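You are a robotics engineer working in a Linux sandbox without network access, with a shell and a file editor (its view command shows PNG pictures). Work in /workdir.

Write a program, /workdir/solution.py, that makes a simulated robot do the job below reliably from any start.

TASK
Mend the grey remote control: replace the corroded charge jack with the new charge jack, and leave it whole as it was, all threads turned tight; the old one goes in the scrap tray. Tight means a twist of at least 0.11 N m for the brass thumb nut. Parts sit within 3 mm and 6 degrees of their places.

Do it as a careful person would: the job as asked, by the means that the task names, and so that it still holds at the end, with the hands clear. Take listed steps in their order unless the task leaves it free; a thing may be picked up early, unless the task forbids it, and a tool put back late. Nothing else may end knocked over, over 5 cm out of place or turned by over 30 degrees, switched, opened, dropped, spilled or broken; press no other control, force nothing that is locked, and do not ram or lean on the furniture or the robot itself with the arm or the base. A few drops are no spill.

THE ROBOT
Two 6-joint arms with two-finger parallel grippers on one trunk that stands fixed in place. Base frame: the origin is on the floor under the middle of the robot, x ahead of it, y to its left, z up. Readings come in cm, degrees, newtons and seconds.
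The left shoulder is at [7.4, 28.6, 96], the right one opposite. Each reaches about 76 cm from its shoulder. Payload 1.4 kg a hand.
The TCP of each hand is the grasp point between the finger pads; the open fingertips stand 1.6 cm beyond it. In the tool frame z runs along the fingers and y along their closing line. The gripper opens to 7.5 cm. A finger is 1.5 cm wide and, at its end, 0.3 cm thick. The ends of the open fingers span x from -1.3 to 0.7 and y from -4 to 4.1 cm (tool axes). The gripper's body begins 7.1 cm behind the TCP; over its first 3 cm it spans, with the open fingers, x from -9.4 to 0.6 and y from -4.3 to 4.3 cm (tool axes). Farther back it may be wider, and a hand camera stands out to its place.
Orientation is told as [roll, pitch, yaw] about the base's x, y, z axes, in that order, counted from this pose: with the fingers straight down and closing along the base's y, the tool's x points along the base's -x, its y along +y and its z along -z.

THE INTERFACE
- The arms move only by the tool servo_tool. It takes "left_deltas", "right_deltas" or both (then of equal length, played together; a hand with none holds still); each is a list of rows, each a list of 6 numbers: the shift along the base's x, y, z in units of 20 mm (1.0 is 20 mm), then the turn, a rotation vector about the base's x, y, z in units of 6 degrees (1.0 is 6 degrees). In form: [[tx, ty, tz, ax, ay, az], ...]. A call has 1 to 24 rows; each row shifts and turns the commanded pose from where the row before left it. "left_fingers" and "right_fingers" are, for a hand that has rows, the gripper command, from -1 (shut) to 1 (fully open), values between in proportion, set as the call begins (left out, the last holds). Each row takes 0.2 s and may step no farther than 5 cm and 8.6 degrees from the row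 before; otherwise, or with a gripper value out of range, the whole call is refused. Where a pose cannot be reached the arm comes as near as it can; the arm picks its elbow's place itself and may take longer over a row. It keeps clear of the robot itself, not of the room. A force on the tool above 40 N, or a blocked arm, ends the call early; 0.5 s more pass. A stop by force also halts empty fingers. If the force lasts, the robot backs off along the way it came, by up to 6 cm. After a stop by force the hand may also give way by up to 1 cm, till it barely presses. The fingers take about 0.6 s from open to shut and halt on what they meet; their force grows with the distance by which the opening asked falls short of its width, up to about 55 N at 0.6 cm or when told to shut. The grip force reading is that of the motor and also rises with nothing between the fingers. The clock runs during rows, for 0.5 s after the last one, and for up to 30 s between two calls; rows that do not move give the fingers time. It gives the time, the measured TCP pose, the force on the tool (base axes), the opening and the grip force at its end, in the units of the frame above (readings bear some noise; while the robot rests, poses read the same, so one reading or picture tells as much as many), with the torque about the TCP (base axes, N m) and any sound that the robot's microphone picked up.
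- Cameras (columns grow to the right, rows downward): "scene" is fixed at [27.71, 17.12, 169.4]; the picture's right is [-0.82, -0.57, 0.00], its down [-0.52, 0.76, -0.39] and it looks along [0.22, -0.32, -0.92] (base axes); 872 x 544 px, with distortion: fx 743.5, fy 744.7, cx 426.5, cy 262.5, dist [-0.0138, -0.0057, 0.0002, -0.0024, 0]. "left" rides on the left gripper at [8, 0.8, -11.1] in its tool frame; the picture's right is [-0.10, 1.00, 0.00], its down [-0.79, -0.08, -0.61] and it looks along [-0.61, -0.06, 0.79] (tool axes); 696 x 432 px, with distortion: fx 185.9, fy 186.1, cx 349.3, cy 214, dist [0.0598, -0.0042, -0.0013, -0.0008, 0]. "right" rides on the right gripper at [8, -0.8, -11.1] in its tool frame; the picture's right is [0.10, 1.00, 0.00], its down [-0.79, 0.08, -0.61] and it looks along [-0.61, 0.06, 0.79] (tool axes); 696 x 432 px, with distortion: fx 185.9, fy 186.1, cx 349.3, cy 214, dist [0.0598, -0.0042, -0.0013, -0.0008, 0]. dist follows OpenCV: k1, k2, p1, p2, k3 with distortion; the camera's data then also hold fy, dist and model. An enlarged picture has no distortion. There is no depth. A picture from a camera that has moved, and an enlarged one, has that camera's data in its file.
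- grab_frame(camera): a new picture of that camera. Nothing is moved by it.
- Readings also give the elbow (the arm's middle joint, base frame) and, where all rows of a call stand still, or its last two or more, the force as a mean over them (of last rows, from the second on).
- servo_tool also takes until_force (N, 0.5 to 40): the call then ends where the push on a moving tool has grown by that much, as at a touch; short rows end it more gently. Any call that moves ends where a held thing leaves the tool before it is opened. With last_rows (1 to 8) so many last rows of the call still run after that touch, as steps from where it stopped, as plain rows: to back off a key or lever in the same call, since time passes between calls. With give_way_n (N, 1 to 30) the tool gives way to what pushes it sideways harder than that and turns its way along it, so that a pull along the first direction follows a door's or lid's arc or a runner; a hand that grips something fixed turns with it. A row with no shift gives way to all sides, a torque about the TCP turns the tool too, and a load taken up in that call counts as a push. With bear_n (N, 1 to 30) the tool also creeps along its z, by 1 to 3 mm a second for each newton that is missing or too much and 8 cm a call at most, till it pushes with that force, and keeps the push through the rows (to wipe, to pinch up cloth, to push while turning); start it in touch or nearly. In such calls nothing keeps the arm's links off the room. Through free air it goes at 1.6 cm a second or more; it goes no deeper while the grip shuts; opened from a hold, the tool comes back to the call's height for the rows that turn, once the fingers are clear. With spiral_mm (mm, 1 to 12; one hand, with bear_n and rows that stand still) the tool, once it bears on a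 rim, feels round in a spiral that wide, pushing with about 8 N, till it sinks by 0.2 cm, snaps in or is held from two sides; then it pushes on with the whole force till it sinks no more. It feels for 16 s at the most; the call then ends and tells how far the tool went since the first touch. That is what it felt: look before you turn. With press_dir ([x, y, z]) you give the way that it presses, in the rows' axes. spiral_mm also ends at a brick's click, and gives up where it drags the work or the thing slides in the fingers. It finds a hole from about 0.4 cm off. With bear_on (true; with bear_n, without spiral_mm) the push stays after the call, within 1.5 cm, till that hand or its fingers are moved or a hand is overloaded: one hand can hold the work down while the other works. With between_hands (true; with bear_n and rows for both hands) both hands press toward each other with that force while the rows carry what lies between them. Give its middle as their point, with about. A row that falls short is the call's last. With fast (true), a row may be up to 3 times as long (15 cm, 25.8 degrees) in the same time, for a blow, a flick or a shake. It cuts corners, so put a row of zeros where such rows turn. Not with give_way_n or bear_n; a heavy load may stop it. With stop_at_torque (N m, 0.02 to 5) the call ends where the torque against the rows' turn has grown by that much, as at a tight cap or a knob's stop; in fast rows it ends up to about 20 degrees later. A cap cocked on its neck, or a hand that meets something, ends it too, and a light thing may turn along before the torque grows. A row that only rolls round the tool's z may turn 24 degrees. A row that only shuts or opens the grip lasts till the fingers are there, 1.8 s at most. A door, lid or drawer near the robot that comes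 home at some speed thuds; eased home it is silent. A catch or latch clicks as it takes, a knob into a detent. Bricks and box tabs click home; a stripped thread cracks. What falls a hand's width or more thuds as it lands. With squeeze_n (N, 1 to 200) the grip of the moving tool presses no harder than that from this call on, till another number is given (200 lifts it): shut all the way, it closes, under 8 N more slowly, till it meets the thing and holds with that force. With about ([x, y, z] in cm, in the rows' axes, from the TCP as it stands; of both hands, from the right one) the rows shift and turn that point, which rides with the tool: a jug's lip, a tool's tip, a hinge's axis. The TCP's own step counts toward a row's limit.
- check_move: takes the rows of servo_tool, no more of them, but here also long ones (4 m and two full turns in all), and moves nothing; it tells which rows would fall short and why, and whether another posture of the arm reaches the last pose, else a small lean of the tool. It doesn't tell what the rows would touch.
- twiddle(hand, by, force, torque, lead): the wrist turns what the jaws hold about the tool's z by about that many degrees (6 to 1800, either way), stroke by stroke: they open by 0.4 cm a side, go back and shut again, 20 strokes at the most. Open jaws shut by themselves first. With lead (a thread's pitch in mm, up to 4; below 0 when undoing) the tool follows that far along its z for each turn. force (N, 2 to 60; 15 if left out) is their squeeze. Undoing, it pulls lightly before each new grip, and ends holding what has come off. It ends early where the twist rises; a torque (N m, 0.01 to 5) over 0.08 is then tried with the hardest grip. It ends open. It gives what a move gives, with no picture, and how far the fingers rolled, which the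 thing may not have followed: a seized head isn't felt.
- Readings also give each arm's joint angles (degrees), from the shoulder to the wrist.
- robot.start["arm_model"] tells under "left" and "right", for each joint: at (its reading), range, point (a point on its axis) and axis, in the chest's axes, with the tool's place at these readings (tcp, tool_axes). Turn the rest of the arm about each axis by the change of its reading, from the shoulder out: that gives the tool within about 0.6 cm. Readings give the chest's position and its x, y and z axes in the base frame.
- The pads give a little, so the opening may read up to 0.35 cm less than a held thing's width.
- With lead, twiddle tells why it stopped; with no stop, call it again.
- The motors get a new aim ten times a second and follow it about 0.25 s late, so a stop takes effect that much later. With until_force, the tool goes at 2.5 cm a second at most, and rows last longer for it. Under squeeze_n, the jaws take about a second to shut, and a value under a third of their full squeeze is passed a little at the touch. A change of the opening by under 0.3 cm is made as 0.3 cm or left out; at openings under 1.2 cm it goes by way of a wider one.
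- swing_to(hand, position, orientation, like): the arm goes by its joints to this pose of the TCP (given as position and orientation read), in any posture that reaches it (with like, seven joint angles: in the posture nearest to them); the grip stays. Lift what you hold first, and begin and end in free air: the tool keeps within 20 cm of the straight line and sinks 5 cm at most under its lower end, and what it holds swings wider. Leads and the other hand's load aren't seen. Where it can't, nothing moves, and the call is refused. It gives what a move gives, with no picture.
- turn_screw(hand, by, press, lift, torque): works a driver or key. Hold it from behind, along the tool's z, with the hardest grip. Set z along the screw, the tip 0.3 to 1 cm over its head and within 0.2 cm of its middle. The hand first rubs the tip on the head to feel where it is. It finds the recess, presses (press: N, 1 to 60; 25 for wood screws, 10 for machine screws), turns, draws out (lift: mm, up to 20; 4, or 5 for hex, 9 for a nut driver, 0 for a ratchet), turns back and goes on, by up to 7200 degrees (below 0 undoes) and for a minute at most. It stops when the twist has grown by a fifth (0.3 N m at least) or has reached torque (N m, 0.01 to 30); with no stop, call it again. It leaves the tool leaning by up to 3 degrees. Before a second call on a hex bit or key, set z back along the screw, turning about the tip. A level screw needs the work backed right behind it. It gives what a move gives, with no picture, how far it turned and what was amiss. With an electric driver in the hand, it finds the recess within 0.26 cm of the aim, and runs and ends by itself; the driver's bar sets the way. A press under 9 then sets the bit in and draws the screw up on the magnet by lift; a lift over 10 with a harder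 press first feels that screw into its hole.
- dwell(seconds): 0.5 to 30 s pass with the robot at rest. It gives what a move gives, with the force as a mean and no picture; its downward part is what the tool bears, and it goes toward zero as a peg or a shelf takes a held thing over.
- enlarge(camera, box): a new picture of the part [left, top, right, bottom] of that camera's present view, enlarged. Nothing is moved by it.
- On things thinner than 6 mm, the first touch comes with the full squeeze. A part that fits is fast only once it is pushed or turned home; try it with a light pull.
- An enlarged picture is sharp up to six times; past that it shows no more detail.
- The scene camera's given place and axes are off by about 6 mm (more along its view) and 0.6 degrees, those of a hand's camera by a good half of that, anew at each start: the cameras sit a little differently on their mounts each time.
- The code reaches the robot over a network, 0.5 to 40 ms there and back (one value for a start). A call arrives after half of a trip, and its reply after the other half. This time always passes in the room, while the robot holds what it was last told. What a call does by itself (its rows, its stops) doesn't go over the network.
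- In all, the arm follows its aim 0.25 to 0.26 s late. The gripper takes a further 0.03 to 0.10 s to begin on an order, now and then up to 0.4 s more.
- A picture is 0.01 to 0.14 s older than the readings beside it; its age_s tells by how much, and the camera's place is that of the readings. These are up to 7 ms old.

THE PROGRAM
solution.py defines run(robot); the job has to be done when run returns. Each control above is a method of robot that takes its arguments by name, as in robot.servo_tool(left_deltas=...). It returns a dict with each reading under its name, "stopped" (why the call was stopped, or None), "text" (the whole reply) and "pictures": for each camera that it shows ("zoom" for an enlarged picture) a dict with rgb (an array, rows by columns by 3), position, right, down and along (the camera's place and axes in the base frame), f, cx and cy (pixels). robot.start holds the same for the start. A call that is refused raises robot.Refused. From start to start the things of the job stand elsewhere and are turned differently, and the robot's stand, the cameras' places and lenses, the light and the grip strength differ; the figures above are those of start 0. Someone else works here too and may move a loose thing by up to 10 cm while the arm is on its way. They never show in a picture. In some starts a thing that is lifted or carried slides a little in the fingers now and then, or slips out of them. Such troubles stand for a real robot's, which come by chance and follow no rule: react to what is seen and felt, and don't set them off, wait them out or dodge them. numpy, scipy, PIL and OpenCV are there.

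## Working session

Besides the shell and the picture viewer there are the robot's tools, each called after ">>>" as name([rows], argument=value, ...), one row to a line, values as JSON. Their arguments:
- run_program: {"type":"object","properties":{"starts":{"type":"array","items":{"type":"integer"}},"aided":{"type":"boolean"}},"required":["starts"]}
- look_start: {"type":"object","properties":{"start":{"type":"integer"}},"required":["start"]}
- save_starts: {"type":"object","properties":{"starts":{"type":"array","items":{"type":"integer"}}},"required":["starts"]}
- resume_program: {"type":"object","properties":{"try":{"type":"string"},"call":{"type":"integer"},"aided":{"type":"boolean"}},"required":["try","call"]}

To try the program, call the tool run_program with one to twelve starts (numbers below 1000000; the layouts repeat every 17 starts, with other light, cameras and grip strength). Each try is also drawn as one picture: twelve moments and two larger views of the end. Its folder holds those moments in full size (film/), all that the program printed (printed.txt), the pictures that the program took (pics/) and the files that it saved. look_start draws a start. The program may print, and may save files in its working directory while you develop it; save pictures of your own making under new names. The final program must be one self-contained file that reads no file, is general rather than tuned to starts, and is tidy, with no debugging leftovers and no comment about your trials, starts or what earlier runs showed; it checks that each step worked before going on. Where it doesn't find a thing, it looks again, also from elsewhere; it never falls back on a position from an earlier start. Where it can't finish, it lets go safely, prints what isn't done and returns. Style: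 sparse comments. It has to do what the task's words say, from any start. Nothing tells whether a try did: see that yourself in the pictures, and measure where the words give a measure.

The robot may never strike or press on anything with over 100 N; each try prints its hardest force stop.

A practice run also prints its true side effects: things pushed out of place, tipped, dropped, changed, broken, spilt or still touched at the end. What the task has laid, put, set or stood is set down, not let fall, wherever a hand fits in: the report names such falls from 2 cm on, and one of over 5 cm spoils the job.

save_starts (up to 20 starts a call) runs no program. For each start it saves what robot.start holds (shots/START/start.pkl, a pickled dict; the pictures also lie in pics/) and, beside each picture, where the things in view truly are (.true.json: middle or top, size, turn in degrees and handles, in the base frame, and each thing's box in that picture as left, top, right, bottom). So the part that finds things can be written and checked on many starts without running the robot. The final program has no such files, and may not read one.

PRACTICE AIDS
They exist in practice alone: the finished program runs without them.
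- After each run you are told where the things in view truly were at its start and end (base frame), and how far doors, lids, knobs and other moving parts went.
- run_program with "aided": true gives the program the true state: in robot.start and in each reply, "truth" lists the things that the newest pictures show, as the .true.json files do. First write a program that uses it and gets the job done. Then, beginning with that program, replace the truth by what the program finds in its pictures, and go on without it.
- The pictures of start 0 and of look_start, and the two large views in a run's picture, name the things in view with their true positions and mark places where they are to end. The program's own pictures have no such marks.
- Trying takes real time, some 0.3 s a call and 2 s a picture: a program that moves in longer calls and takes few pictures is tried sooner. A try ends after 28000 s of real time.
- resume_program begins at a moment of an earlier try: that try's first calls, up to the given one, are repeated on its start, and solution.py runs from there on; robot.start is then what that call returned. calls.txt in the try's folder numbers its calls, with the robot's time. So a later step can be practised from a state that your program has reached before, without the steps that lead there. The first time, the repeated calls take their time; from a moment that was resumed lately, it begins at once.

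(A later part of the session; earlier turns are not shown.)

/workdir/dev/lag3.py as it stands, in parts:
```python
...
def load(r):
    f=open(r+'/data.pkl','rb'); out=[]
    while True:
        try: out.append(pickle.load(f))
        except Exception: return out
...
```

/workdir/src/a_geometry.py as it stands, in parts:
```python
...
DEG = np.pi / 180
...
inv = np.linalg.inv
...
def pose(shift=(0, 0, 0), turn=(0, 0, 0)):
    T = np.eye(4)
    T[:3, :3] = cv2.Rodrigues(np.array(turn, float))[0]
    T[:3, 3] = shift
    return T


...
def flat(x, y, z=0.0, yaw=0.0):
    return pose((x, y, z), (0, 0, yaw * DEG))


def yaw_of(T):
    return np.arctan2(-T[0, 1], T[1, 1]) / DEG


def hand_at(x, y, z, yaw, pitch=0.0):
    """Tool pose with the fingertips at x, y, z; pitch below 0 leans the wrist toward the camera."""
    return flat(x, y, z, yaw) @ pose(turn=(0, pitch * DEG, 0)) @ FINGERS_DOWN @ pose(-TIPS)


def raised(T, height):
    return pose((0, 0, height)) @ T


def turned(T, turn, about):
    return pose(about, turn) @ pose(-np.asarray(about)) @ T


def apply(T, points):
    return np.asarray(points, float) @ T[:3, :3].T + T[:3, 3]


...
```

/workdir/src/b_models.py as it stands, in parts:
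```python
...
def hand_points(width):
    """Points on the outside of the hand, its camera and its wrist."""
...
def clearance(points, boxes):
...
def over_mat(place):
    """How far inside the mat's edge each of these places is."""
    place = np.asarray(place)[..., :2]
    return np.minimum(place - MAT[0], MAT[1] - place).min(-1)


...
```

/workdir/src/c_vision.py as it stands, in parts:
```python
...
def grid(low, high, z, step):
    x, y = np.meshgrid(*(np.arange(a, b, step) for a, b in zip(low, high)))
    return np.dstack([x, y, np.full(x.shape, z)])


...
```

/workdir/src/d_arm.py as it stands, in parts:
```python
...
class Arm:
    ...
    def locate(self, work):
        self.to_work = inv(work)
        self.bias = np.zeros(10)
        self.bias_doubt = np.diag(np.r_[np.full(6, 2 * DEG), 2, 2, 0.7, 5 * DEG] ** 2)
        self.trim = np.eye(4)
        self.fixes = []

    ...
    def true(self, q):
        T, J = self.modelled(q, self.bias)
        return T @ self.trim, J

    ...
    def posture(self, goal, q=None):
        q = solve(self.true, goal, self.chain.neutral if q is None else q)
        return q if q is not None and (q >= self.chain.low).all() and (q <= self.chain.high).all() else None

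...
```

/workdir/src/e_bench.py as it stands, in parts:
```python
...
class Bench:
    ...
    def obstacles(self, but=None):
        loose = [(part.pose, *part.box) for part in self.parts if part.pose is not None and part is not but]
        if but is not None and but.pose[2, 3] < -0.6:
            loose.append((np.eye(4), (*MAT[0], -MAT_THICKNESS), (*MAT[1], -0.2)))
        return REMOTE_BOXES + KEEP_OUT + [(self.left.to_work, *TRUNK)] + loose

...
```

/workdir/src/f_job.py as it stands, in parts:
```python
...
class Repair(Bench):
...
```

```bash
cd /workdir && cat dev/drv.sh dev/lib.py dev/devtools.py dev/ed.py dev/show.py dev/build.py; cat dev/rig.py; ls runs | tail -40
```

```text
#!/bin/bash
# drv.sh "args of dev_run"
cat > /workdir/solution.py <<EOT
import sys; sys.path.insert(0,'/workdir/dev')
from lib import *
def run(robot): dev_run(robot,$1)
EOT
import glob
for _f in sorted(glob.glob('/workdir/src/*.py'))+['/workdir/dev/devtools.py']:
    exec(compile(open(_f).read(),_f,'exec'))
# development-only helpers, exec'd after the src files
import pickle, time
np.set_printoptions(precision=2, suppress=True, linewidth=220)
class Counted:
    def __init__(s,robot,n=0): s.r=robot; s.n=n; s.start=robot.start; s.Refused=robot.Refused; s.truth={}; s.see(robot.start)
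    def see(s,r):
        for t in r.get('truth') or []:
            if 'centre' in t: s.truth[t['name']]=t
    def __getattr__(s,k):
        f=getattr(s.r,k)
        def g(**kw):
            s.n+=1; r=f(**kw); s.see(r); return r
        return g
def LOG(arm,tag,*a):
    out=[]
    if tag=='DATA':
        T,J=arm.chain.forward(arm.q)
        pickle.dump(dict(n=getattr(arm.robot,'n',0),h=arm.name,a=a,q=arm.q,T=T,J=J,w=arm.width,sq=arm.squeeze,F=arm.force,M=arm.torque),DATAF); DATAF.flush(); return
    for i,v in enumerate(a):
        if isinstance(v,Shot): keep_shot(arm,v,tag); continue
        if i==0 and isinstance(v,np.ndarray) and v.shape==(6,): v=v/spread(1,1)
        if isinstance(v,np.ndarray) and v.shape==(4,4): v=np.r_[v[:3,3],Rotation.from_matrix(v[:3,:3]).as_euler('xyz',degrees=True)]
        out.append('['+' '.join('%.2f'%x for x in v.ravel())+']' if isinstance(v,np.ndarray) else '%.2f'%v if isinstance(v,float) else str(v))
    print(getattr(arm.robot,'n',''),arm.name[0],tag,*out,file=LOGF,flush=True)
LOGF=open('log.txt','a'); DATAF=open('data.pkl','ab')
def save_state(robot,*arms,**extra):
    d=dict(arms={a.name:{k:(v.__dict__ if k in('chain','wide') else v) for k,v in a.__dict__.items() if k not in('robot','reply','load')} for a in arms},extra=extra)
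    pickle.dump(d,open(f'state{robot.n}.pkl','wb')); print('state',robot.n)
def load_state(robot,path):
    d=pickle.load(open(path,'rb')); out=[]
    for n,s in d['arms'].items():
        a=Arm.__new__(Arm); a.__dict__.update(s); a.robot=robot; a.load=None
        for k,c in (('chain',Chain),('wide',Shot)): o=c.__new__(c); o.__dict__.update(s[k]); setattr(a,k,o)
        a.aim=None; a.chain.neutral=np.array([25,35,80,60,90,0])*DEG; out.append(a)
    r=robot.dwell(seconds=0.5)
    for a in out: a.note(r)
    return (*out,d['extra'])
KEPT=[]
def keep(arm,shot,tag=''):
    KEPT.append(dict(n=arm.robot.n,tag=tag,h=arm.name,pic=dict(rgb=shot.rgb.astype(np.uint8),f=shot.f,cx=shot.centre[0],cy=shot.centre[1],free=shot.clear>0),tool=arm.tool,mount=arm.mount,w=arm.width))
    pickle.dump(KEPT,open('kept.pkl','wb'))
def snap(arm,pts,tag=''): keep(arm,arm.zoom(apply(inv(arm.tool),pts)),tag)
def brief(r): return ' | '.join(l for l in r['text'].split('\n') if not any(k in l for k in ('elbow','chest','joint angles','position','orientation')))
NAMES={'thumb nut':'brass thumb nut','pack clamp':'red pack clamp','battery pack':'yellow battery pack','corroded jack':'corroded charge jack','new jack':'new charge jack','scrap tray':'scrap tray'}
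def TRUTH(arm,part):
    T=arm.robot.truth; t=T.get(NAMES[part.name]); r=T.get('grey remote control')
    if not t or not r: return ''
    W=flat(*r['centre'][:2],75.2,r['yaw']+90)@pose((-6,-4.17,0))
    P=inv(W)@flat(*t['centre'],t['yaw']+90)@pose(-part.box.mean(0))
    return 'T(%.2f %.2f %.2f y%.0f t%d)'%(*P[:3,3],yaw_of(P),t['tilt'])
def save_job(job,index):
    rb=job.robot; job.robot=None
    for a in job.arms: a.robot=None; a.reply=None
    pickle.dump((job,index),open(f'job{rb.n}.pkl','wb'))
    job.robot=rb
    for a in job.arms: a.robot=rb
def load_job(robot,path):
    job,index=pickle.load(open(path,'rb')); job.robot=robot; r=robot.dwell(seconds=0.5)
    for a in job.arms: a.robot=robot; a.note(r); a.__dict__.setdefault('more_lag',np.zeros((2,6)))
    job.left.other,job.right.other=job.right,job.left; job.__dict__.setdefault('chosen',[])
    for p,n in zip(job.parts,make_parts()):
        lie=getattr(p,'lie',UPRIGHT); p.__dict__.update(dict(n.__dict__,pose=p.pose,lost_at=getattr(p,'lost_at',None))); p.lay(lie)
    return job,index
def dev_run(robot,resume=None,stop=99,attempts=4,skip=()):
    import traceback,os
    robot=Counted(robot,int(resume.split('job')[-1][:-4]) if resume else 0); t0=time.time()
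    job,first=load_job(robot,'/workdir/runs/'+resume) if resume else (Repair(robot),0)
    out=[]
    try:
        for i,(title,step) in enumerate(job.steps()):
            if i<first or i>stop or i in skip: continue
            save_job(job,i); print('=====',i,title,robot.n,file=LOGF); out.append(f'{i}@{robot.n}')
            for k in range(attempts):
                try:
                    if k or (i==first and resume): job.recover()
                    step(); break
                except Trouble as e: out.append(f'[{robot.n} {e}]'); print('TROUBLE',e,file=LOGF); save_job(job,i)
            else: out.append('GAVE UP'); break
    except Exception: out.append(traceback.format_exc()[-900:])
    print(*out,'real %.0fs'%(time.time()-t0))

def keep_shot(arm,s,tag):
    d=dict(jpg=cv2.imencode('.jpg',s.rgb.astype(np.uint8),[1,95,cv2.IMWRITE_JPEG_SAMPLING_FACTOR,cv2.IMWRITE_JPEG_SAMPLING_FACTOR_444])[1],clear=cv2.imencode('.png',s.clear)[1],f=s.f,centre=s.centre,tool=arm.tool,mount=arm.mount,w=arm.width,held=arm.held,tag=tag,n=arm.robot.n,h=arm.name,last=getattr(s,'last',None))
    pickle.dump(d,SHOTF); SHOTF.flush()
SHOTF=open('shots.pkl','ab')
_match=Shot.match
def _m(s,view,edges,*a,**k):
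    r=_match(s,view,edges,*a,**k); s.last=dict(view=view,edges=edges.astype(np.float32) if len(edges)!=len(REMOTE_EDGES) else None,a=a,r=r,uv=s.visible(carried(view@r[0],edges))[1].astype(np.float32)); return r
Shot.match=_m
def sub(path,*pairs):
    p='/workdir/src/'+path if '/' not in path else path; s=open(p).read()
    for a,b in zip(pairs[::2],pairs[1::2]):
        if isinstance(a,tuple):
            i=s.index(a[0]); j=s.index(a[1],i+1) if a[1] else len(s); s=s[:i]+b+s[j:]
        else:
            assert s.count(a)==1,(s.count(a),a); s=s.replace(a,b)
    open(p,'w').write(s)
# show.py RUN selector(python expr on n,tag,h) cols scale
import sys,glob; sys.path.insert(0,'/workdir/dev')
from mfit import *
def shots(run):
    f=open(sorted(glob.glob(f'/workdir/runs/{run}*/shots.pkl'),key=len)[0],'rb')
    while True:
        try: yield pickle.load(f)
        except Exception: return
def toshot(d):
    s=Shot(dict(rgb=cv2.imdecode(d['jpg'],1),f=d['f'],cx=d['centre'][0],cy=d['centre'][1],position=(0,0,0),right=(1,0,0),down=(0,1,0),along=(0,0,1))); s.clear=cv2.imdecode(d['clear'],0); s.view=inv(d['tool']@d['mount']); return s
def draw(d,marks=True):
    im=np.ascontiguousarray((255*(cv2.imdecode(d['jpg'],1)/255)**.75).astype(np.uint8)[...,::-1])
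    if d['last'] and marks:
        for u in d['last']['uv']: cv2.circle(im,(int(round(u[0])),int(round(u[1]))),1,(0,255,0),-1)
    cv2.putText(im,'%d %s %s %s'%(d['n'],d['h'][0],d['tag'],'%.2f'%d['last']['r'][1] if d['last'] else ''),(4,22),0,.8,(0,255,255),2); return im
if __name__=='__main__':
    D=[d for r in sys.argv[1].split(',') for d in shots(r) if eval(sys.argv[2],dict(d,share=d['last']['r'][1] if d['last'] else 0))]; print(len(D),[d['n'] for d in D])
    sheet([draw(d) for d in D[:24]],int(sys.argv[3]),sc=float(sys.argv[4]))
import glob,re
out=[]
for f in sorted(glob.glob('/workdir/src/*.py')):
    for l in open(f).read().rstrip('\n').split('\n'):
        if l.strip().startswith('LOG(') or l.rstrip().endswith('# LOG'): continue
        out.append(l)
    out+=['','']
s=re.sub(r'\n{4,}','\n\n\n','\n'.join(out).rstrip('\n')+'\n')
assert 'LOG' not in s and 'TRUTH' not in s
compile(s,'solution.py','exec')
open('/workdir/solution.py','w').write(s); print(len(s.split('\n')),'lines; longest',max(map(len,s.split('\n'))))
import sys; sys.path.insert(0,'/workdir/dev')
from lib import *
import traceback
def run(robot):
    robot=Counted(robot); job=Repair(robot); out=[]; rng=np.random.default_rng(int(robot.start['left_position'][0]*100))
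    def att(tag,i,f):
        save_job(job,i); print('=====',tag,robot.n,file=LOGF); out.append(f'{tag}@{robot.n}')
        for k in range(4):
            try:
                if k: job.recover()
                f(); return True
            except Trouble as e: out.append(f'[{robot.n} {str(e)[:70]}]'); print('TROUBLE',e,file=LOGF); save_job(job,i)
        out.append('GAVE UP'); return False
    def drop(part,x,y):
        job.pick(part); arm=job.fitter(part)
        arm.travel(arm.leant(flat(x,y,7)@inv(arm.held),rng.uniform(25,45)))
        arm.grip(6); part.lose(arm.tool@arm.held); arm.load=None
    S=job.steps()
    try:
        for i in range(5): assert att(i,i,S[i][1])
        for i,part,x,y in ((5,job.new,0,21),(6,job.pack,-2,22),(7,job.clamp,-1,-17),(8,job.nut,4,-15)):
            att('drop',i,lambda:drop(part,x,y))
            att(i,i,S[i][1]); out.append(TRUTH(job.left,part))
    except Exception: out.append(traceback.format_exc()[-700:])
    print(*out)
046_start16
046_start2
046_start21
046_start24
046_start25
046_start3
046_start5
046_start9
047_start15
048_start21
049_start15
049_start18
049_start2
049_start20
049_start27
049_start28
049_start5
049_start9
050_start200
050_start201
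050_start202
050_start203
050_start204
050_start205
050_start206
050_start207
050_start208
050_start209
050_start210
050_start211
051_start204
052_start204
053_start204
054_start204
055_start9
056_start9
057_start9
058_start9
059_start9
060_start5
```

```bash
cd /workdir && cat dev/moves.py | head -40; python dev/moves.py 2>&1 | tail -30; cat dev/under.py; ls runs/050_start205; grep -n "TROUBLE\|sight" runs/049_start9/log.txt | tail -12 | cut -c1-200
```

```text
import glob,re,numpy as np
for f in sorted(glob.glob('/workdir/runs/*/log.txt')):
    last={}; n=0
    for l in open(f):
        m=re.match(r'(\d+) (\w) sight (\w+ \w+) .*T\((\S+) (\S+) (\S+) y(\S+) t(\d+)\)',l)
        if ' load ' in l or 'STOP' in l: last={k:v for k,v in last.items() if k in('scrap tray',) or (k=='new jack' and n<5)}
        if l.startswith('====='):
            w=l.split()[1]; n=int(w) if w.isdigit() else 5
        if m:
            if '(0, 0)' not in l and re.search(r'\(-?\d+, -?\d+\)',l): continue
            p=np.array(m.groups()[3:7],float); k=m[3]
            if k in last and np.hypot(*(p-last[k])[:2])>1.5 and abs(p[2])<1.5 and abs(last[k][2])<1.5: print(f.split('/')[3],m[1],k,last[k],p,'%.1f'%np.hypot(*(p-last[k])[:2]))
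            last[k]=p
044_start7 273 new jack [  2.3   19.27   0.   -92.  ] [ 0.   22.07  0.   -0.  ] 3.6
045_start7 276 new jack [  2.3   19.27   0.   -92.  ] [ 0.1  22.17  0.   -0.  ] 3.6
046_start2 283 new jack [ -5.6    5.27   0.   144.  ] [ -5.8   -4.53   0.   152.  ] 9.8
046_start5 255 new jack [ -5.7   11.97   0.   -56.  ] [ -5.4    3.17   0.   -52.  ] 8.8
049_start2 743 thumb nut [ 1.900e+00 -1.213e+01  1.000e-01 -1.730e+02] [ 7.200e+00 -1.143e+01  1.000e-01 -1.700e+02] 5.3
049_start5 265 new jack [ -5.7   11.97   0.   -56.  ] [ -2.3    2.57   0.   -54.  ] 10.0
049_start9 255 new jack [-5.   11.07  0.    6.  ] [-2.    2.17  0.    2.  ] 9.4
import sys; sys.path.insert(0,'/workdir/dev')
from lib import *
import pickle
class R: start=pickle.load(open('/workdir/shots/100/start.pkl','rb'))
job=Repair(R())
B=list(REMOTE_BOXES); B[0]=(np.eye(4),(-2.65,-5.3,2.75),(12.8,13.65,6.1))
H=hand_points(0)
for sx,sy in ((31.9,-5.4),(31.9,-10.4),(36.9,-15.4),(36.9,-5.4),(41.9,-0.4),(41.9,-20.4),(46.9,-5.4),(46.9,-15.4)):
    for a in job.arms: a.locate(flat(sx,sy,75.2)); a.chain.high[2]=145*DEG; a.chain.low[3]=-72*DEG
    boxes=B+KEEP_OUT+[(job.left.to_work,*TRUNK)]
    for name,side,ys in (('front',flat(-2.65,4.2,0,0),(-5,-2,2,5)),('+y',flat(5.1,13.65,0,-90),(0,)),('-y',flat(5.1,-5.3,0,90),(0,))):
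      out=[]; q=np.zeros(6)
      for y in ys:
        opts=[]
        for yaw,s,roll in itertools.product(range(-60,61,10),(1,-1),(45,55,60,65)):
            T=flat(0,y,1.65,yaw+90*s)@pose(turn=(-s*roll*DEG,0,0))@hand_at(0,0,0,0)
            for d in np.arange(2,-1,-0.25):
                if clearance(apply(side@pose((d,0,0))@T,H),boxes)>0.1: opts.append((d,yaw,s,roll,side@pose((d,0,0))@T)); break
        for d,yaw,pitch,roll,T in sorted(opts,key=lambda o:-o[0]):
            ok=[a for a in job.arms if a.reaches(T) and a.reaches(pose(-4*side[:3,0])@T)]
            if ok: out.append('%s d%.2f y%d s%d r%d'%(ok[0].name[0],d,yaw,pitch,roll)); q=ok[0].posture(T); break
        else: out.append('none')
      print(sx,sy,name,out,(q/DEG).round())
calls.txt
film
film.png
pics
printed.txt
solution.py
858:848 r sight pack clamp [-0.01 0.01 6.26 0.17 -0.11 0.24] 0.91 1.00 T(0.00 -0.13 6.33 y-0 t0) (0, 0) 125.00
863:851 r sight thumb nut [3.82 -15.33 -0.20 -0.26 0.15 0.01] 0.84 1.00 T(3.80 -15.33 0.00 y23 t0) (0, 0) 60.00
865:853 r sight thumb nut [3.81 -15.42 -0.17 -0.30 0.27 0.01] 0.88 1.00 T(3.80 -15.33 0.00 y23 t0) (0, 0) 66.00
867:855 r sight thumb nut [3.82 -15.39 -0.19 -0.46 0.28 0.01] 0.84 1.00 T(3.80 -15.33 0.00 y23 t0) (0, 0) 60.00
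879:869 r sight thumb nut [21.14 -25.48 0.17 0.01 0.02 -0.00] 0.09 0.75  T(7.20 -14.03 0.00 y1 t180) (0, 0) -54.00
880:869 r sight thumb nut [20.77 -24.36 0.08 0.03 0.02 90.31] 0.33 0.44 T(7.20 -14.03 -0.20 y1 t180) (0, 90) -17.00
881:870 r sight thumb nut [7.20 -13.89 -0.18 0.40 0.00 0.00] 0.84 1.00  T(7.20 -14.03 0.00 y1 t180) (0, 0) 60.00
882:870 r sight thumb nut [7.14 -13.88 -0.23 0.01 -0.03 160.92] 0.27 1.00 T(7.20 -14.03 -0.20 y1 t180) (0, 90) -44.00
886:874 r sight thumb nut [7.05 -13.97 -0.14 0.21 0.08 0.00] 0.73 1.00 T(7.20 -14.03 0.00 y1 t180) (0, 0) 40.00
888:876 r sight thumb nut [7.05 -13.97 -0.10 0.17 0.10 0.00] 0.75 1.00 T(7.20 -14.03 0.00 y1 t180) (0, 0) 44.00
890:878 r sight thumb nut [7.06 -14.00 -0.12 0.21 0.06 0.00] 0.73 1.00 T(7.20 -14.03 0.00 y1 t180) (0, 0) 40.00
1001:1015 r sight thumb nut [-0.02 -0.02 7.28 -0.27 -0.05 0.00] 0.60 1.00 T(0.00 -0.03 7.30 y47 t180) (0, 0) 18.00
```

```bash
cd /workdir && cat > /tmp/lay.py <<'E'
import sys,json,glob; sys.path.insert(0,'/workdir/dev')
import os; os.chdir('/tmp')
from lib import *
for s in range(100,117):
    T={}
    for f in glob.glob(f'/workdir/shots/{s}/**/*.true.json',recursive=True):
        d=json.load(open(f)); d=d if isinstance(d,list) else d.get('things',d)
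        for t in d:
            if 'centre' in t: T[t['name']]=t
    r=T['grey remote control']; W=flat(*r['centre'][:2],75.2,r['yaw']+90)@pose((-6,-4.17,0))
    o=[]
    for n in ('new charge jack','scrap tray'):
        t=T[n]; P=inv(W)@flat(*t['centre'],t['yaw']+90); o.append('%s (%.1f %.1f y%.0f)'%(n[:5],*P[:2,3],yaw_of(P)))
    print(s%17,'stud (%.1f %.1f y%.0f)'%(*W[:2,3],yaw_of(W)),*o)
print(list(T))
E
python /tmp/lay.py
```

```text
15 stud (36.9 -15.4 y-0) new c (-5.8 3.1 y-108) scrap (10.1 23.7 y-0)
16 stud (46.9 -5.4 y-0) new c (-5.7 16.2 y-14) scrap (10.1 23.7 y-0)
0 stud (46.9 -15.4 y-0) new c (-3.8 20.1 y-99) scrap (6.7 25.6 y148)
1 stud (31.9 -5.4 y-0) new c (1.1 21.3 y-144) scrap (-8.7 21.2 y-84)
2 stud (36.9 -5.4 y-0) new c (-5.6 5.3 y144) scrap (10.1 23.7 y-0)
3 stud (46.9 -5.4 y-0) new c (-0.4 18.0 y124) scrap (5.1 25.6 y77)
4 stud (46.9 -15.4 y-0) new c (-3.4 17.7 y104) scrap (4.9 25.6 y126)
5 stud (46.9 -15.4 y-0) new c (-5.7 12.0 y-56) scrap (8.0 25.4 y-13)
6 stud (31.9 -10.4 y-0) new c (7.0 16.4 y58) scrap (6.5 25.5 y10)
7 stud (41.9 -20.4 y-0) new c (2.2 19.3 y-92) scrap (10.1 23.7 y-0)
8 stud (46.9 -15.4 y-0) new c (3.6 17.6 y139) scrap (10.1 23.7 y-0)
9 stud (41.9 -0.4 y-0) new c (-5.0 11.1 y6) scrap (3.0 26.9 y135)
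10 stud (41.9 -20.4 y-0) new c (10.4 16.3 y89) scrap (10.1 23.7 y-0)
11 stud (41.9 -15.4 y-0) new c (8.4 16.6 y-177) scrap (10.1 23.7 y-0)
12 stud (41.9 -10.4 y-0) new c (6.8 16.7 y100) scrap (-4.9 23.4 y61)
13 stud (36.9 -15.4 y-0) new c (1.9 21.1 y-129) scrap (10.1 23.7 y-0)
14 stud (41.9 -0.4 y-0) new c (-4.8 21.6 y113) scrap (10.1 23.7 y-0)
['yellow battery pack', 'red pack clamp', 'new charge jack', 'brass thumb nut', 'scrap tray', 'grey remote control', 'repair board', 'orange t-shirt']
```

```bash
cd /workdir && grep -H "" runs/050_start*/printed.txt | cut -c1-170; grep -l "has moved\|not found" runs/0[34]*/printed.txt | while read f; do echo $f; grep -o "\[[0-9]* the [a-z ]*\(has moved\|not found\)\]" $f | tr '\n' ' '; echo; done; ls runs | wc -l; for r in 042 043 044 045 046 049; do echo $r $(ls -d runs/$r* | sed 's/.*start//' | tr '\n' ' '); done
```

```text
runs/050_start200/printed.txt:While trying to screw the thumb nut tight: the thumb nut has moved
runs/050_start200/printed.txt:The new jack is in, the remote control is whole again, and the old jack is in the scrap tray.
runs/050_start201/printed.txt:The new jack is in, the remote control is whole again, and the old jack is in the scrap tray.
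runs/050_start202/printed.txt:The new jack is in, the remote control is whole again, and the old jack is in the scrap tray.
runs/050_start203/printed.txt:The new jack is in, the remote control is whole again, and the old jack is in the scrap tray.
runs/050_start204/printed.txt:While trying to put the corroded jack in the scrap tray: the right arm stopped: stopped in row 16 (left hand): the force on the tool passed 
runs/050_start204/printed.txt:The new jack is in, the remote control is whole again, and the old jack is in the scrap tray.
runs/050_start205/printed.txt:While trying to put the corroded jack in the scrap tray: no hand has room there
runs/050_start205/printed.txt:While trying to put the corroded jack in the scrap tray: no hand has room there
runs/050_start205/printed.txt:While trying to put the corroded jack in the scrap tray: no hand has room there
runs/050_start205/printed.txt:While trying to put the corroded jack in the scrap tray: no hand has room there
runs/050_start205/printed.txt:While trying to put the corroded jack in the scrap tray: no hand has room there
runs/050_start205/printed.txt:Not done: put the corroded jack in the scrap tray; fit the new jack; put the battery pack back; put the pack clamp back; screw the thumb nut
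runs/050_start206/printed.txt:The new jack is in, the remote control is whole again, and the old jack is in the scrap tray.
runs/050_start207/printed.txt:The new jack is in, the remote control is whole again, and the old jack is in the scrap tray.
runs/050_start208/printed.txt:While trying to put the battery pack back: the left arm stopped: stopped in row 8 (left hand): the held thing left the tool; the commanded p
runs/050_start208/printed.txt:While trying to screw the thumb nut tight: the thumb nut has moved
runs/050_start208/printed.txt:The new jack is in, the remote control is whole again, and the old jack is in the scrap tray.
runs/050_start209/printed.txt:The new jack is in, the remote control is whole again, and the old jack is in the scrap tray.
runs/050_start210/printed.txt:The new jack is in, the remote control is whole again, and the old jack is in the scrap tray.
runs/050_start211/printed.txt:While trying to fit the new jack: the new jack has moved
runs/050_start211/printed.txt:The new jack is in, the remote control is whole again, and the old jack is in the scrap tray.
runs/030_start2/printed.txt
[410 the thumb nut has moved] 
runs/031_start1/printed.txt
[504 the thumb nut was not found] [544 the thumb nut was not found] 
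runs/040_start0/printed.txt
[310 the scrap tray has moved] 
runs/041_start11/printed.txt
[395 the pack clamp has moved] 
runs/041_start12/printed.txt
[382 the pack clamp has moved] 
runs/041_start4/printed.txt
[205 the thumb nut was not found] [264 the thumb nut was not found] [327 the thumb nut was not found] 
runs/046_start13/printed.txt
[379 the thumb nut has moved] 
runs/046_start14/printed.txt
[400 the pack clamp has moved] [920 the thumb nut was not found] 
runs/046_start21/printed.txt
[380 the battery pack has moved] [399 the battery pack has moved] [418 the battery pack has moved] 
runs/046_start3/printed.txt
[313 the battery pack has moved] 
runs/049_start15/printed.txt
[346 the new jack has moved] [396 the new jack has moved] [499 the new jack has moved] 
runs/049_start2/printed.txt
[733 the thumb nut has moved] 
runs/049_start20/printed.txt
[618 the thumb nut has moved] [698 the thumb nut was not found] [774 the thumb nut was not found] [850 the thumb nut was not found] [927 the thumb nut was not found] [964 the thumb nut has moved] [1040 the thumb nut was not found] [1116 the thumb nut was not found] 
runs/049_start5/printed.txt
[265 the new jack has moved] [348 the new jack was not found] 
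runs/049_start9/printed.txt
[341 the new jack has moved] [519 the battery pack was not found] [596 the battery pack was not found] [675 the battery pack was not found] [754 the battery pack was not found] 
99
042
043 7
044 7
045 7
046 1 13 14 15 16 2 21 24 25 3 5 9
049 15 18 2 20 27 28 5 9ls: cannot access 'runs/042*': No such file or directory
```

```bash
cd /workdir && cat dev/peek.py; for r in runs/05[5-9]* runs/060*; do echo $r; ls $r; done; cat runs/055_start9/solution.py; cat runs/060_start5/solution.py; sed -n 1,30p dev/mfit.py
```

```text
def run(robot):
    s=robot.start
    for k in s:
        if k not in ('pictures','arm_model','text','truth') and 'chest' not in k: print(k,s[k],end='; ')
    r=robot.enlarge(camera='scene',box=[220,60,720,460])
    for t in r.get('truth') or []:
        if any(w in t['name'] for w in ('remote','jack','board')): print(t['name'],t.get('centre'),t.get('yaw'),t.get('tilt'))
    robot.grab_frame(camera='left'); robot.grab_frame(camera='right')
runs/055_start9
calls.txt
data.pkl
film
film.png
log.txt
pics
printed.txt
shots.pkl
solution.py
runs/056_start9
calls.txt
data.pkl
film
film.png
log.txt
pics
printed.txt
shots.pkl
solution.py
runs/057_start9
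calls.txt
data.pkl
film
film.png
log.txt
pics
printed.txt
shots.pkl
solution.py
runs/058_start9
calls.txt
data.pkl
film
film.png
log.txt
pics
printed.txt
shots.pkl
solution.py
runs/059_start9
calls.txt
data.pkl
film
film.png
log.txt
pics
printed.txt
shots.pkl
solution.py
runs/060_start5
calls.txt
data.pkl
film
film.png
log.txt
pics
printed.txt
shots.pkl
solution.py
import sys; sys.path.insert(0,'/workdir/dev')
from lib import *
def run(robot):
    robot=Counted(robot,263); job,_=load_job(robot,'/workdir/runs/049_start9/job263.pkl'); arm=job.left
    print(inv(arm.to_work)[:3,3])
    for x,y,z,yaw,p in ((-7,7,9,-45,-11),(-6,4,8,-20,-25),(-6,4,4,-20,-42)):
        job.use(arm).travel(hand_at(x,y,z,yaw,p),opening=7.5); print(arm.fix())
        keep_shot(arm,arm.zoom(apply(inv(arm.tool),corners((-4,-6,0),(0,14,6)))),'low')
import sys; sys.path.insert(0,'/workdir/dev')
from lib import *
def run(robot):
    nine=robot.start['clock']>440 and robot.start['left_grip_width']<3.45
    robot=Counted(robot,263); job,_=load_job(robot,'/workdir/runs/049_start9/job263.pkl' if nine else '/workdir/runs/049_start5/job265.pkl'); arm=job.use(job.right)
    w=0.8; P=np.array([0,-w/2,1.55])
    face=flat(-2.05,2.17,0,2)@flat(-0.75,0,0,-5) if nine else flat(-2.3,2.57,0,36)@flat(-1.1,0,0,-20)
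    at=lambda x,z: face@flat(x,0,z,90)@pose(turn=(-52*DEG,0,0))@FINGERS_DOWN@pose(-P)
    def show(tag):
        keep_shot(arm,arm.zoom(corners((-3,-5,-1),(3,3,5))),tag); print(tag,apply(inv(face)@arm.tool,P),'%.2f'%apply(arm.tool,P*(1,-1,1))[2],arm.width,TRUTH(arm,job.new))
    arm.travel(at(-2.5,9),opening=w); print(nine,arm.fix())
    arm.go(at(-2.5,2)); arm.settle(at(-2.5,1.7),slack(.3,.3,.12,3)); show('low')
    arm.go(at(0.55,1.7),0.4); show('in')
    arm.go(at(0.5,1.4),0.3,force=(0,0,-1)); show('press')
    for x,z in ((-0.6,1.35),(-1.2,1.0),(-2.5,0.9)):
        arm.go(at(x,z),0.3,force=(0,0,-1)); show('drag')
    arm.go(at(-4,4)); show('up')
# offline: fit model parameters to kept views
import glob,pickle,sys
for _f in sorted(glob.glob('/workdir/src/[abc]_*.py')): exec(compile(open(_f).read(),_f,'exec'))
np.set_printoptions(precision=3,suppress=True,linewidth=200)
def views(run,idx=None):
    K=pickle.load(open(glob.glob(f'/workdir/runs/{run}*/kept.pkl')[0],'rb')); out=[]
    for i in (range(len(K)) if idx is None else idx):
        k=K[i]; s=Shot(dict(k['pic'],position=(0,0,0),right=(1,0,0),down=(0,1,0),along=(0,0,1))); s.clear=k['pic']['free'].astype(np.uint8)
        s.view=inv(k['tool']@k['mount']); s.k=k; out.append(s)
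    return out
def mfit(V,model,p,reaches=(8,6,4,3,2,2,2),damp=.3):
    p=dict(p); ks=list(p)
    for reach in reaches:
        E=model(**p); dE=[]
        for k in ks:
            e=model(**dict(p,**{k:p[k]+1e-6})); dE.append((e[:,0]-E[:,0])/1e-6 if len(e)==len(E) else E[:,0]*0)
        dE=np.array(dE); H=np.eye(len(ks))/damp**2; g=0; n=0; t=0
        for s in V:
            seen=carried(s.view,E); keep,uv,nr=s.visible(seen)
            if keep.sum()<2: continue
            off,ok=s.offsets(uv,nr,seen[keep,4],reach); P=seen[keep,0]
            pull=(np.c_[nr,-(nr*P[:,:2]).sum(1)/P[:,2]]*s.f/P[:,2:])@s.view[:3,:3]
            J=np.einsum('nc,mnc->nm',pull,dE[:,keep]); w=ok/(1+(off/max(.8,reach/3))**2)**2
            H=H+J.T@(J*w[:,None]); g=g+J.T@(w*off); n+=(ok&(abs(off)<1.5)).sum(); t+=len(ok)
        for k,d in zip(ks,np.linalg.solve(H,g)): p[k]+=d
    print({k:round(float(v),3) for k,v in p.items()},n,t); return p
def overlay(s,E,view=None,gamma=.7,color=(0,255,0),im=None):
    if im is None: im=np.ascontiguousarray((255*(s.rgb/255)**gamma).astype(np.uint8)[...,::-1])
    for u in s.visible(carried(s.view if view is None else view,E))[1]: cv2.circle(im,(int(round(u[0])),int(round(u[1]))),1,color,-1)
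    return im
```

```bash
cd /workdir && python dev/show.py 055 "tag=='low'" 2 0.9; grep -n "search\|sight\|TROUBLE" runs/049_start9/log.txt | awk -F'[ :]' '$2>250 && $2<345' | cut -c1-170 | head -20
```

```text
3 [269, 273, 276]
231:251 l sight corroded jack [2.83 26.11 0.41 0.21 -0.92 0.09] 0.97 1.00 T(2.80 26.07 0.40 y-0 t0) (0, 0) 68.00
236:255 l sight new jack [-4.82 11.12 0.74 -0.15 0.08 1.68] 0.60 0.13 T(-2.00 2.17 0.00 y2 t0) (0, 0) 2.00
239:258 l sight new jack [-5.07 11.11 0.70 -0.11 0.08 4.47] 0.78 0.12 T(-2.00 2.17 0.00 y2 t0) (0, 0) 5.00
242:261 l sight new jack [-5.18 11.12 0.67 -0.16 0.07 2.01] 0.78 0.12 T(-2.00 2.17 0.00 y2 t0) (0, 0) 5.00
258:286 l sight new jack [-5.45 -21.79 -0.56 0.03 0.01 90.79] 0.24 1.00  T(-2.00 2.17 0.00 y2 t0) (0, 0) -40.00
259:286 l sight new jack [-4.93 -21.78 -0.67 -0.06 -0.00 -101.03] 0.25 1.00  T(-2.00 2.17 -0.05 y2 t0) (0, 90) -18.00
260:286 l sight new jack [-4.75 -26.64 0.22 -0.06 0.02 -94.37] 0.14 0.57  T(-2.00 2.17 -0.05 y2 t0) (0, -90) -35.00
261:286 l sight new jack [-6.06 -22.12 -0.53 0.05 0.04 90.83] 0.12 1.00  T(-2.00 2.17 -0.40 y2 t0) (90, 0) -62.00
262:286 l sight new jack [-6.63 -26.59 0.29 0.00 0.03 -93.49] 0.13 1.00 T(-2.00 2.17 -0.40 y2 t0) (-90, 0) -60.00
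263:288 l sight new jack [17.22 -27.41 -2.13 -0.05 0.25 -0.28] 0.00 0.01  T(-2.00 2.17 0.00 y2 t0) (0, 0) -0.00
264:288 l sight new jack [17.13 -27.08 -1.95 0.03 0.00 0.30] 0.00 0.00  T(-2.00 2.17 -0.05 y2 t0) (0, 90) -4.00
265:288 l sight new jack [17.26 -27.51 -2.18 0.14 0.34 -1.14] 0.00 0.01  T(-2.00 2.17 -0.05 y2 t0) (0, -90) -4.00
266:288 l sight new jack [17.11 -26.99 -1.92 -0.03 0.04 2.06] 0.00 0.00  T(-2.00 2.17 -0.40 y2 t0) (90, 0) -4.00
267:288 l sight new jack [17.22 -27.42 -2.13 -0.19 0.40 -0.41] 0.00 0.00 T(-2.00 2.17 -0.40 y2 t0) (-90, 0) -4.00
268:289 l sight new jack [16.84 -25.68 -2.36 0.97 0.45 -0.74] 0.00 0.07  T(-2.00 2.17 0.00 y2 t0) (0, 0) -0.00
269:289 l sight new jack [16.77 -25.41 -2.22 0.50 -0.02 -0.34] 0.00 0.11  T(-2.00 2.17 -0.05 y2 t0) (0, 90) -4.00
270:289 l sight new jack [16.85 -25.68 -2.36 0.38 0.51 -1.08] 0.00 0.08  T(-2.00 2.17 -0.05 y2 t0) (0, -90) -4.00
271:289 l sight new jack [16.59 -25.11 -2.17 0.00 0.17 1.61] 0.00 0.00  T(-2.00 2.17 -0.40 y2 t0) (90, 0) -4.00
272:289 l sight new jack [16.68 -25.50 -2.34 -0.01 0.67 -0.71] 0.00 0.00 T(-2.00 2.17 -0.40 y2 t0) (-90, 0) -4.00
279:300 l sight new jack [3.55 29.50 -2.62 -2.66 3.01 -0.33] 0.00 0.00  T(-2.00 2.17 0.00 y2 t0) (0, 0) -0.00
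```

View /tmp/k.png

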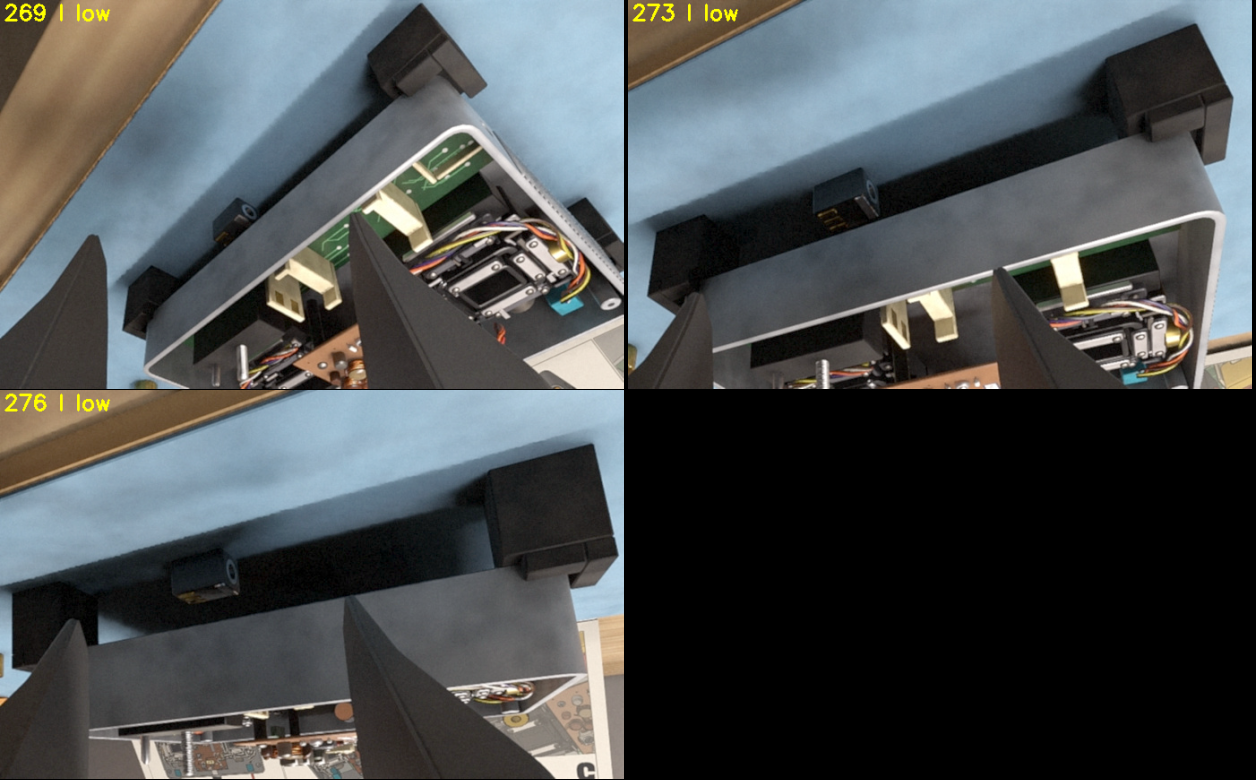

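```bash
cd /workdir && cat > dev/rake.py <<'E'
import sys; sys.path.insert(0,'/workdir/dev')
import os; os.chdir('/tmp')
from lib import *
import pickle
class R: start=pickle.load(open('/workdir/shots/100/start.pkl','rb'))
job=Repair(R())
def plan(job,spot):
    clamp=job.clamp; solid=job.obstacles(); boxes=[(np.eye(4),(-2.65,-5.3,2.75),(12.8,13.65,6.1)),*solid[1:]]
    hand=hand_points(1.8); bar=clamp.drawing[::6,0]; bar=np.r_[grid((-0.9,-2.8),(0.91,2.8),1,0.6).reshape(-1,3)]
    options=[]
    for yaw,sense,sweep in itertools.product(range(0,360,10),(1,-1),(30,45,60,75,90)):
        start=flat(*spot,0.35,yaw)@pose((-2.6*sense,1,0)); pivot=apply(start,(2.6*sense,6,0))
        wipes=[turned(start,(0,0,sense*a*DEG),pivot) for a in range(0,sweep+1,15)]
        track=[apply(T,(1.9*sense,-1,0.3)) for T in wipes]
        room=clearance(track[-1:],solid)
        if room<2 or clearance(track[1:],boxes)<1 or over_mat(track[-1])<1.5: continue
        entry=next((start@pose((0,y,0)) for y in range(0,9) if clearance(apply(start@pose((0,y,0)),bar),solid)>0.6),None)
        if entry is None: continue
        path=[raised(entry,6),entry,*wipes]
        for turn,pitch in itertools.product((90,-90),(0,-11,-25)):
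            grip=hand_at(0,6,0.7,turn,pitch); pts=np.r_[apply(grip,hand),bar]
            c=min(clearance(apply(T,pts),boxes) for T in path)
            if c>0.4: options.append((3/min(room,3.5)+sweep/100+0.5/min(c,1),yaw,sense,sweep,turn,pitch,room,c,[T@grip for T in path]))
    for o in sorted(options,key=lambda o:o[0]):
        if all(job.right.posture(T) is not None for T in o[-1]): return 'y%d s%d w%d t%d p%d r%.1f c%.1f'%o[1:8]
    return 'none(%d)'%len(options)
for sx,sy in ((31.9,-10.4),(36.9,-15.4),(36.9,-5.4),(41.9,-0.4),(41.9,-20.4),(46.9,-5.4),(46.9,-15.4)):
    for a in job.arms: a.locate(flat(sx,sy,75.2)); a.chain.high[2]=148*DEG; a.chain.low[3]=-70*DEG
    job.pack.pose=flat(-6,22); job.clamp.pose=None; job.nut.pose=flat(6,-18); job.old.pose=None; job.tray.pose=flat(10,24)
    print(sx,sy)
    for d in (0.65,2.5):
        t=time.time()
        print('  ',d,[plan(job,s) for s in [(-2.65+d,y) for y in (-1.5,2.3,6,10)]+[(x,13.65-d) for x in (1,5,9)]+[(5,-5.3+d)]],'%.1f'%(time.time()-t))
E
python dev/rake.py
```

```text
31.9 -10.4
   0.65 ['none(0)', 'none(0)', 'none(0)', 'none(0)', 'none(0)', 'y20 s1 w45 t90 p-11 r2.3 c0.4', 'none(0)', 'y160 s-1 w45 t-90 p-25 r2.3 c0.9'] 8.2
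   2.5 ['none(0)', 'none(0)', 'none(0)', 'none(0)', 'none(0)', 'none(0)', 'none(0)', 'none(0)'] 6.2
36.9 -15.4
   0.65 ['none(0)', 'none(9)', 'y70 s-1 w60 t90 p-11 r4.0 c0.4', 'none(0)', 'none(0)', 'y20 s1 w45 t90 p0 r2.3 c0.9', 'none(0)', 'y150 s-1 w45 t-90 p-25 r2.9 c0.8'] 8.2
   2.5 ['none(0)', 'none(0)', 'none(0)', 'none(0)', 'none(0)', 'none(0)', 'none(0)', 'none(0)'] 6.2
36.9 -5.4
   0.65 ['none(0)', 'y70 s-1 w45 t90 p-11 r2.3 c0.4', 'y80 s-1 w60 t90 p-11 r3.2 c0.7', 'none(0)', 'none(0)', 'none(4)', 'none(0)', 'y150 s-1 w45 t-90 p-25 r2.9 c0.8'] 8.2
   2.5 ['none(0)', 'none(0)', 'none(0)', 'none(0)', 'none(0)', 'none(0)', 'none(0)', 'none(0)'] 6.2
41.9 -0.4
   0.65 ['none(0)', 'y100 s1 w60 t-90 p-11 r3.2 c1.1', 'y80 s-1 w60 t90 p0 r3.2 c1.1', 'none(0)', 'none(0)', 'none(4)', 'none(0)', 'y150 s-1 w45 t-90 p-25 r2.9 c0.8'] 8.3
   2.5 ['none(0)', 'none(0)', 'none(0)', 'none(0)', 'none(0)', 'none(0)', 'none(0)', 'none(0)'] 6.2
41.9 -20.4
   0.65 ['none(0)', 'y100 s1 w60 t-90 p-11 r3.2 c1.1', 'y80 s-1 w60 t-90 p-11 r3.2 c1.1', 'none(0)', 'none(0)', 'y20 s1 w45 t-90 p-11 r2.3 c0.8', 'none(0)', 'y150 s-1 w45 t-90 p-25 r2.9 c0.8'] 8.1
   2.5 ['none(0)', 'none(0)', 'none(0)', 'none(0)', 'none(0)', 'none(0)', 'none(0)', 'none(0)'] 6.1
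46.9 -5.4
   0.65 ['none(0)', 'y110 s1 w60 t-90 p-25 r4.0 c1.0', 'y80 s-1 w60 t-90 p-11 r3.2 c1.1', 'none(0)', 'none(0)', 'none(4)', 'none(0)', 'y150 s-1 w45 t-90 p-25 r2.9 c0.8'] 8.0
   2.5 ['none(0)', 'none(0)', 'none(0)', 'none(0)', 'none(0)', 'none(0)', 'none(0)', 'none(0)'] 6.0
46.9 -15.4
   0.65 ['none(0)', 'y110 s1 w60 t-90 p-25 r4.0 c1.0', 'y80 s-1 w60 t-90 p-11 r3.2 c1.1', 'none(0)', 'none(0)', 'none(4)', 'none(0)', 'y150 s-1 w45 t-90 p-25 r2.9 c0.8'] 8.1
   2.5 ['none(0)', 'none(0)', 'none(0)', 'none(0)', 'none(0)', 'none(0)', 'none(0)', 'none(0)'] 6.1
```

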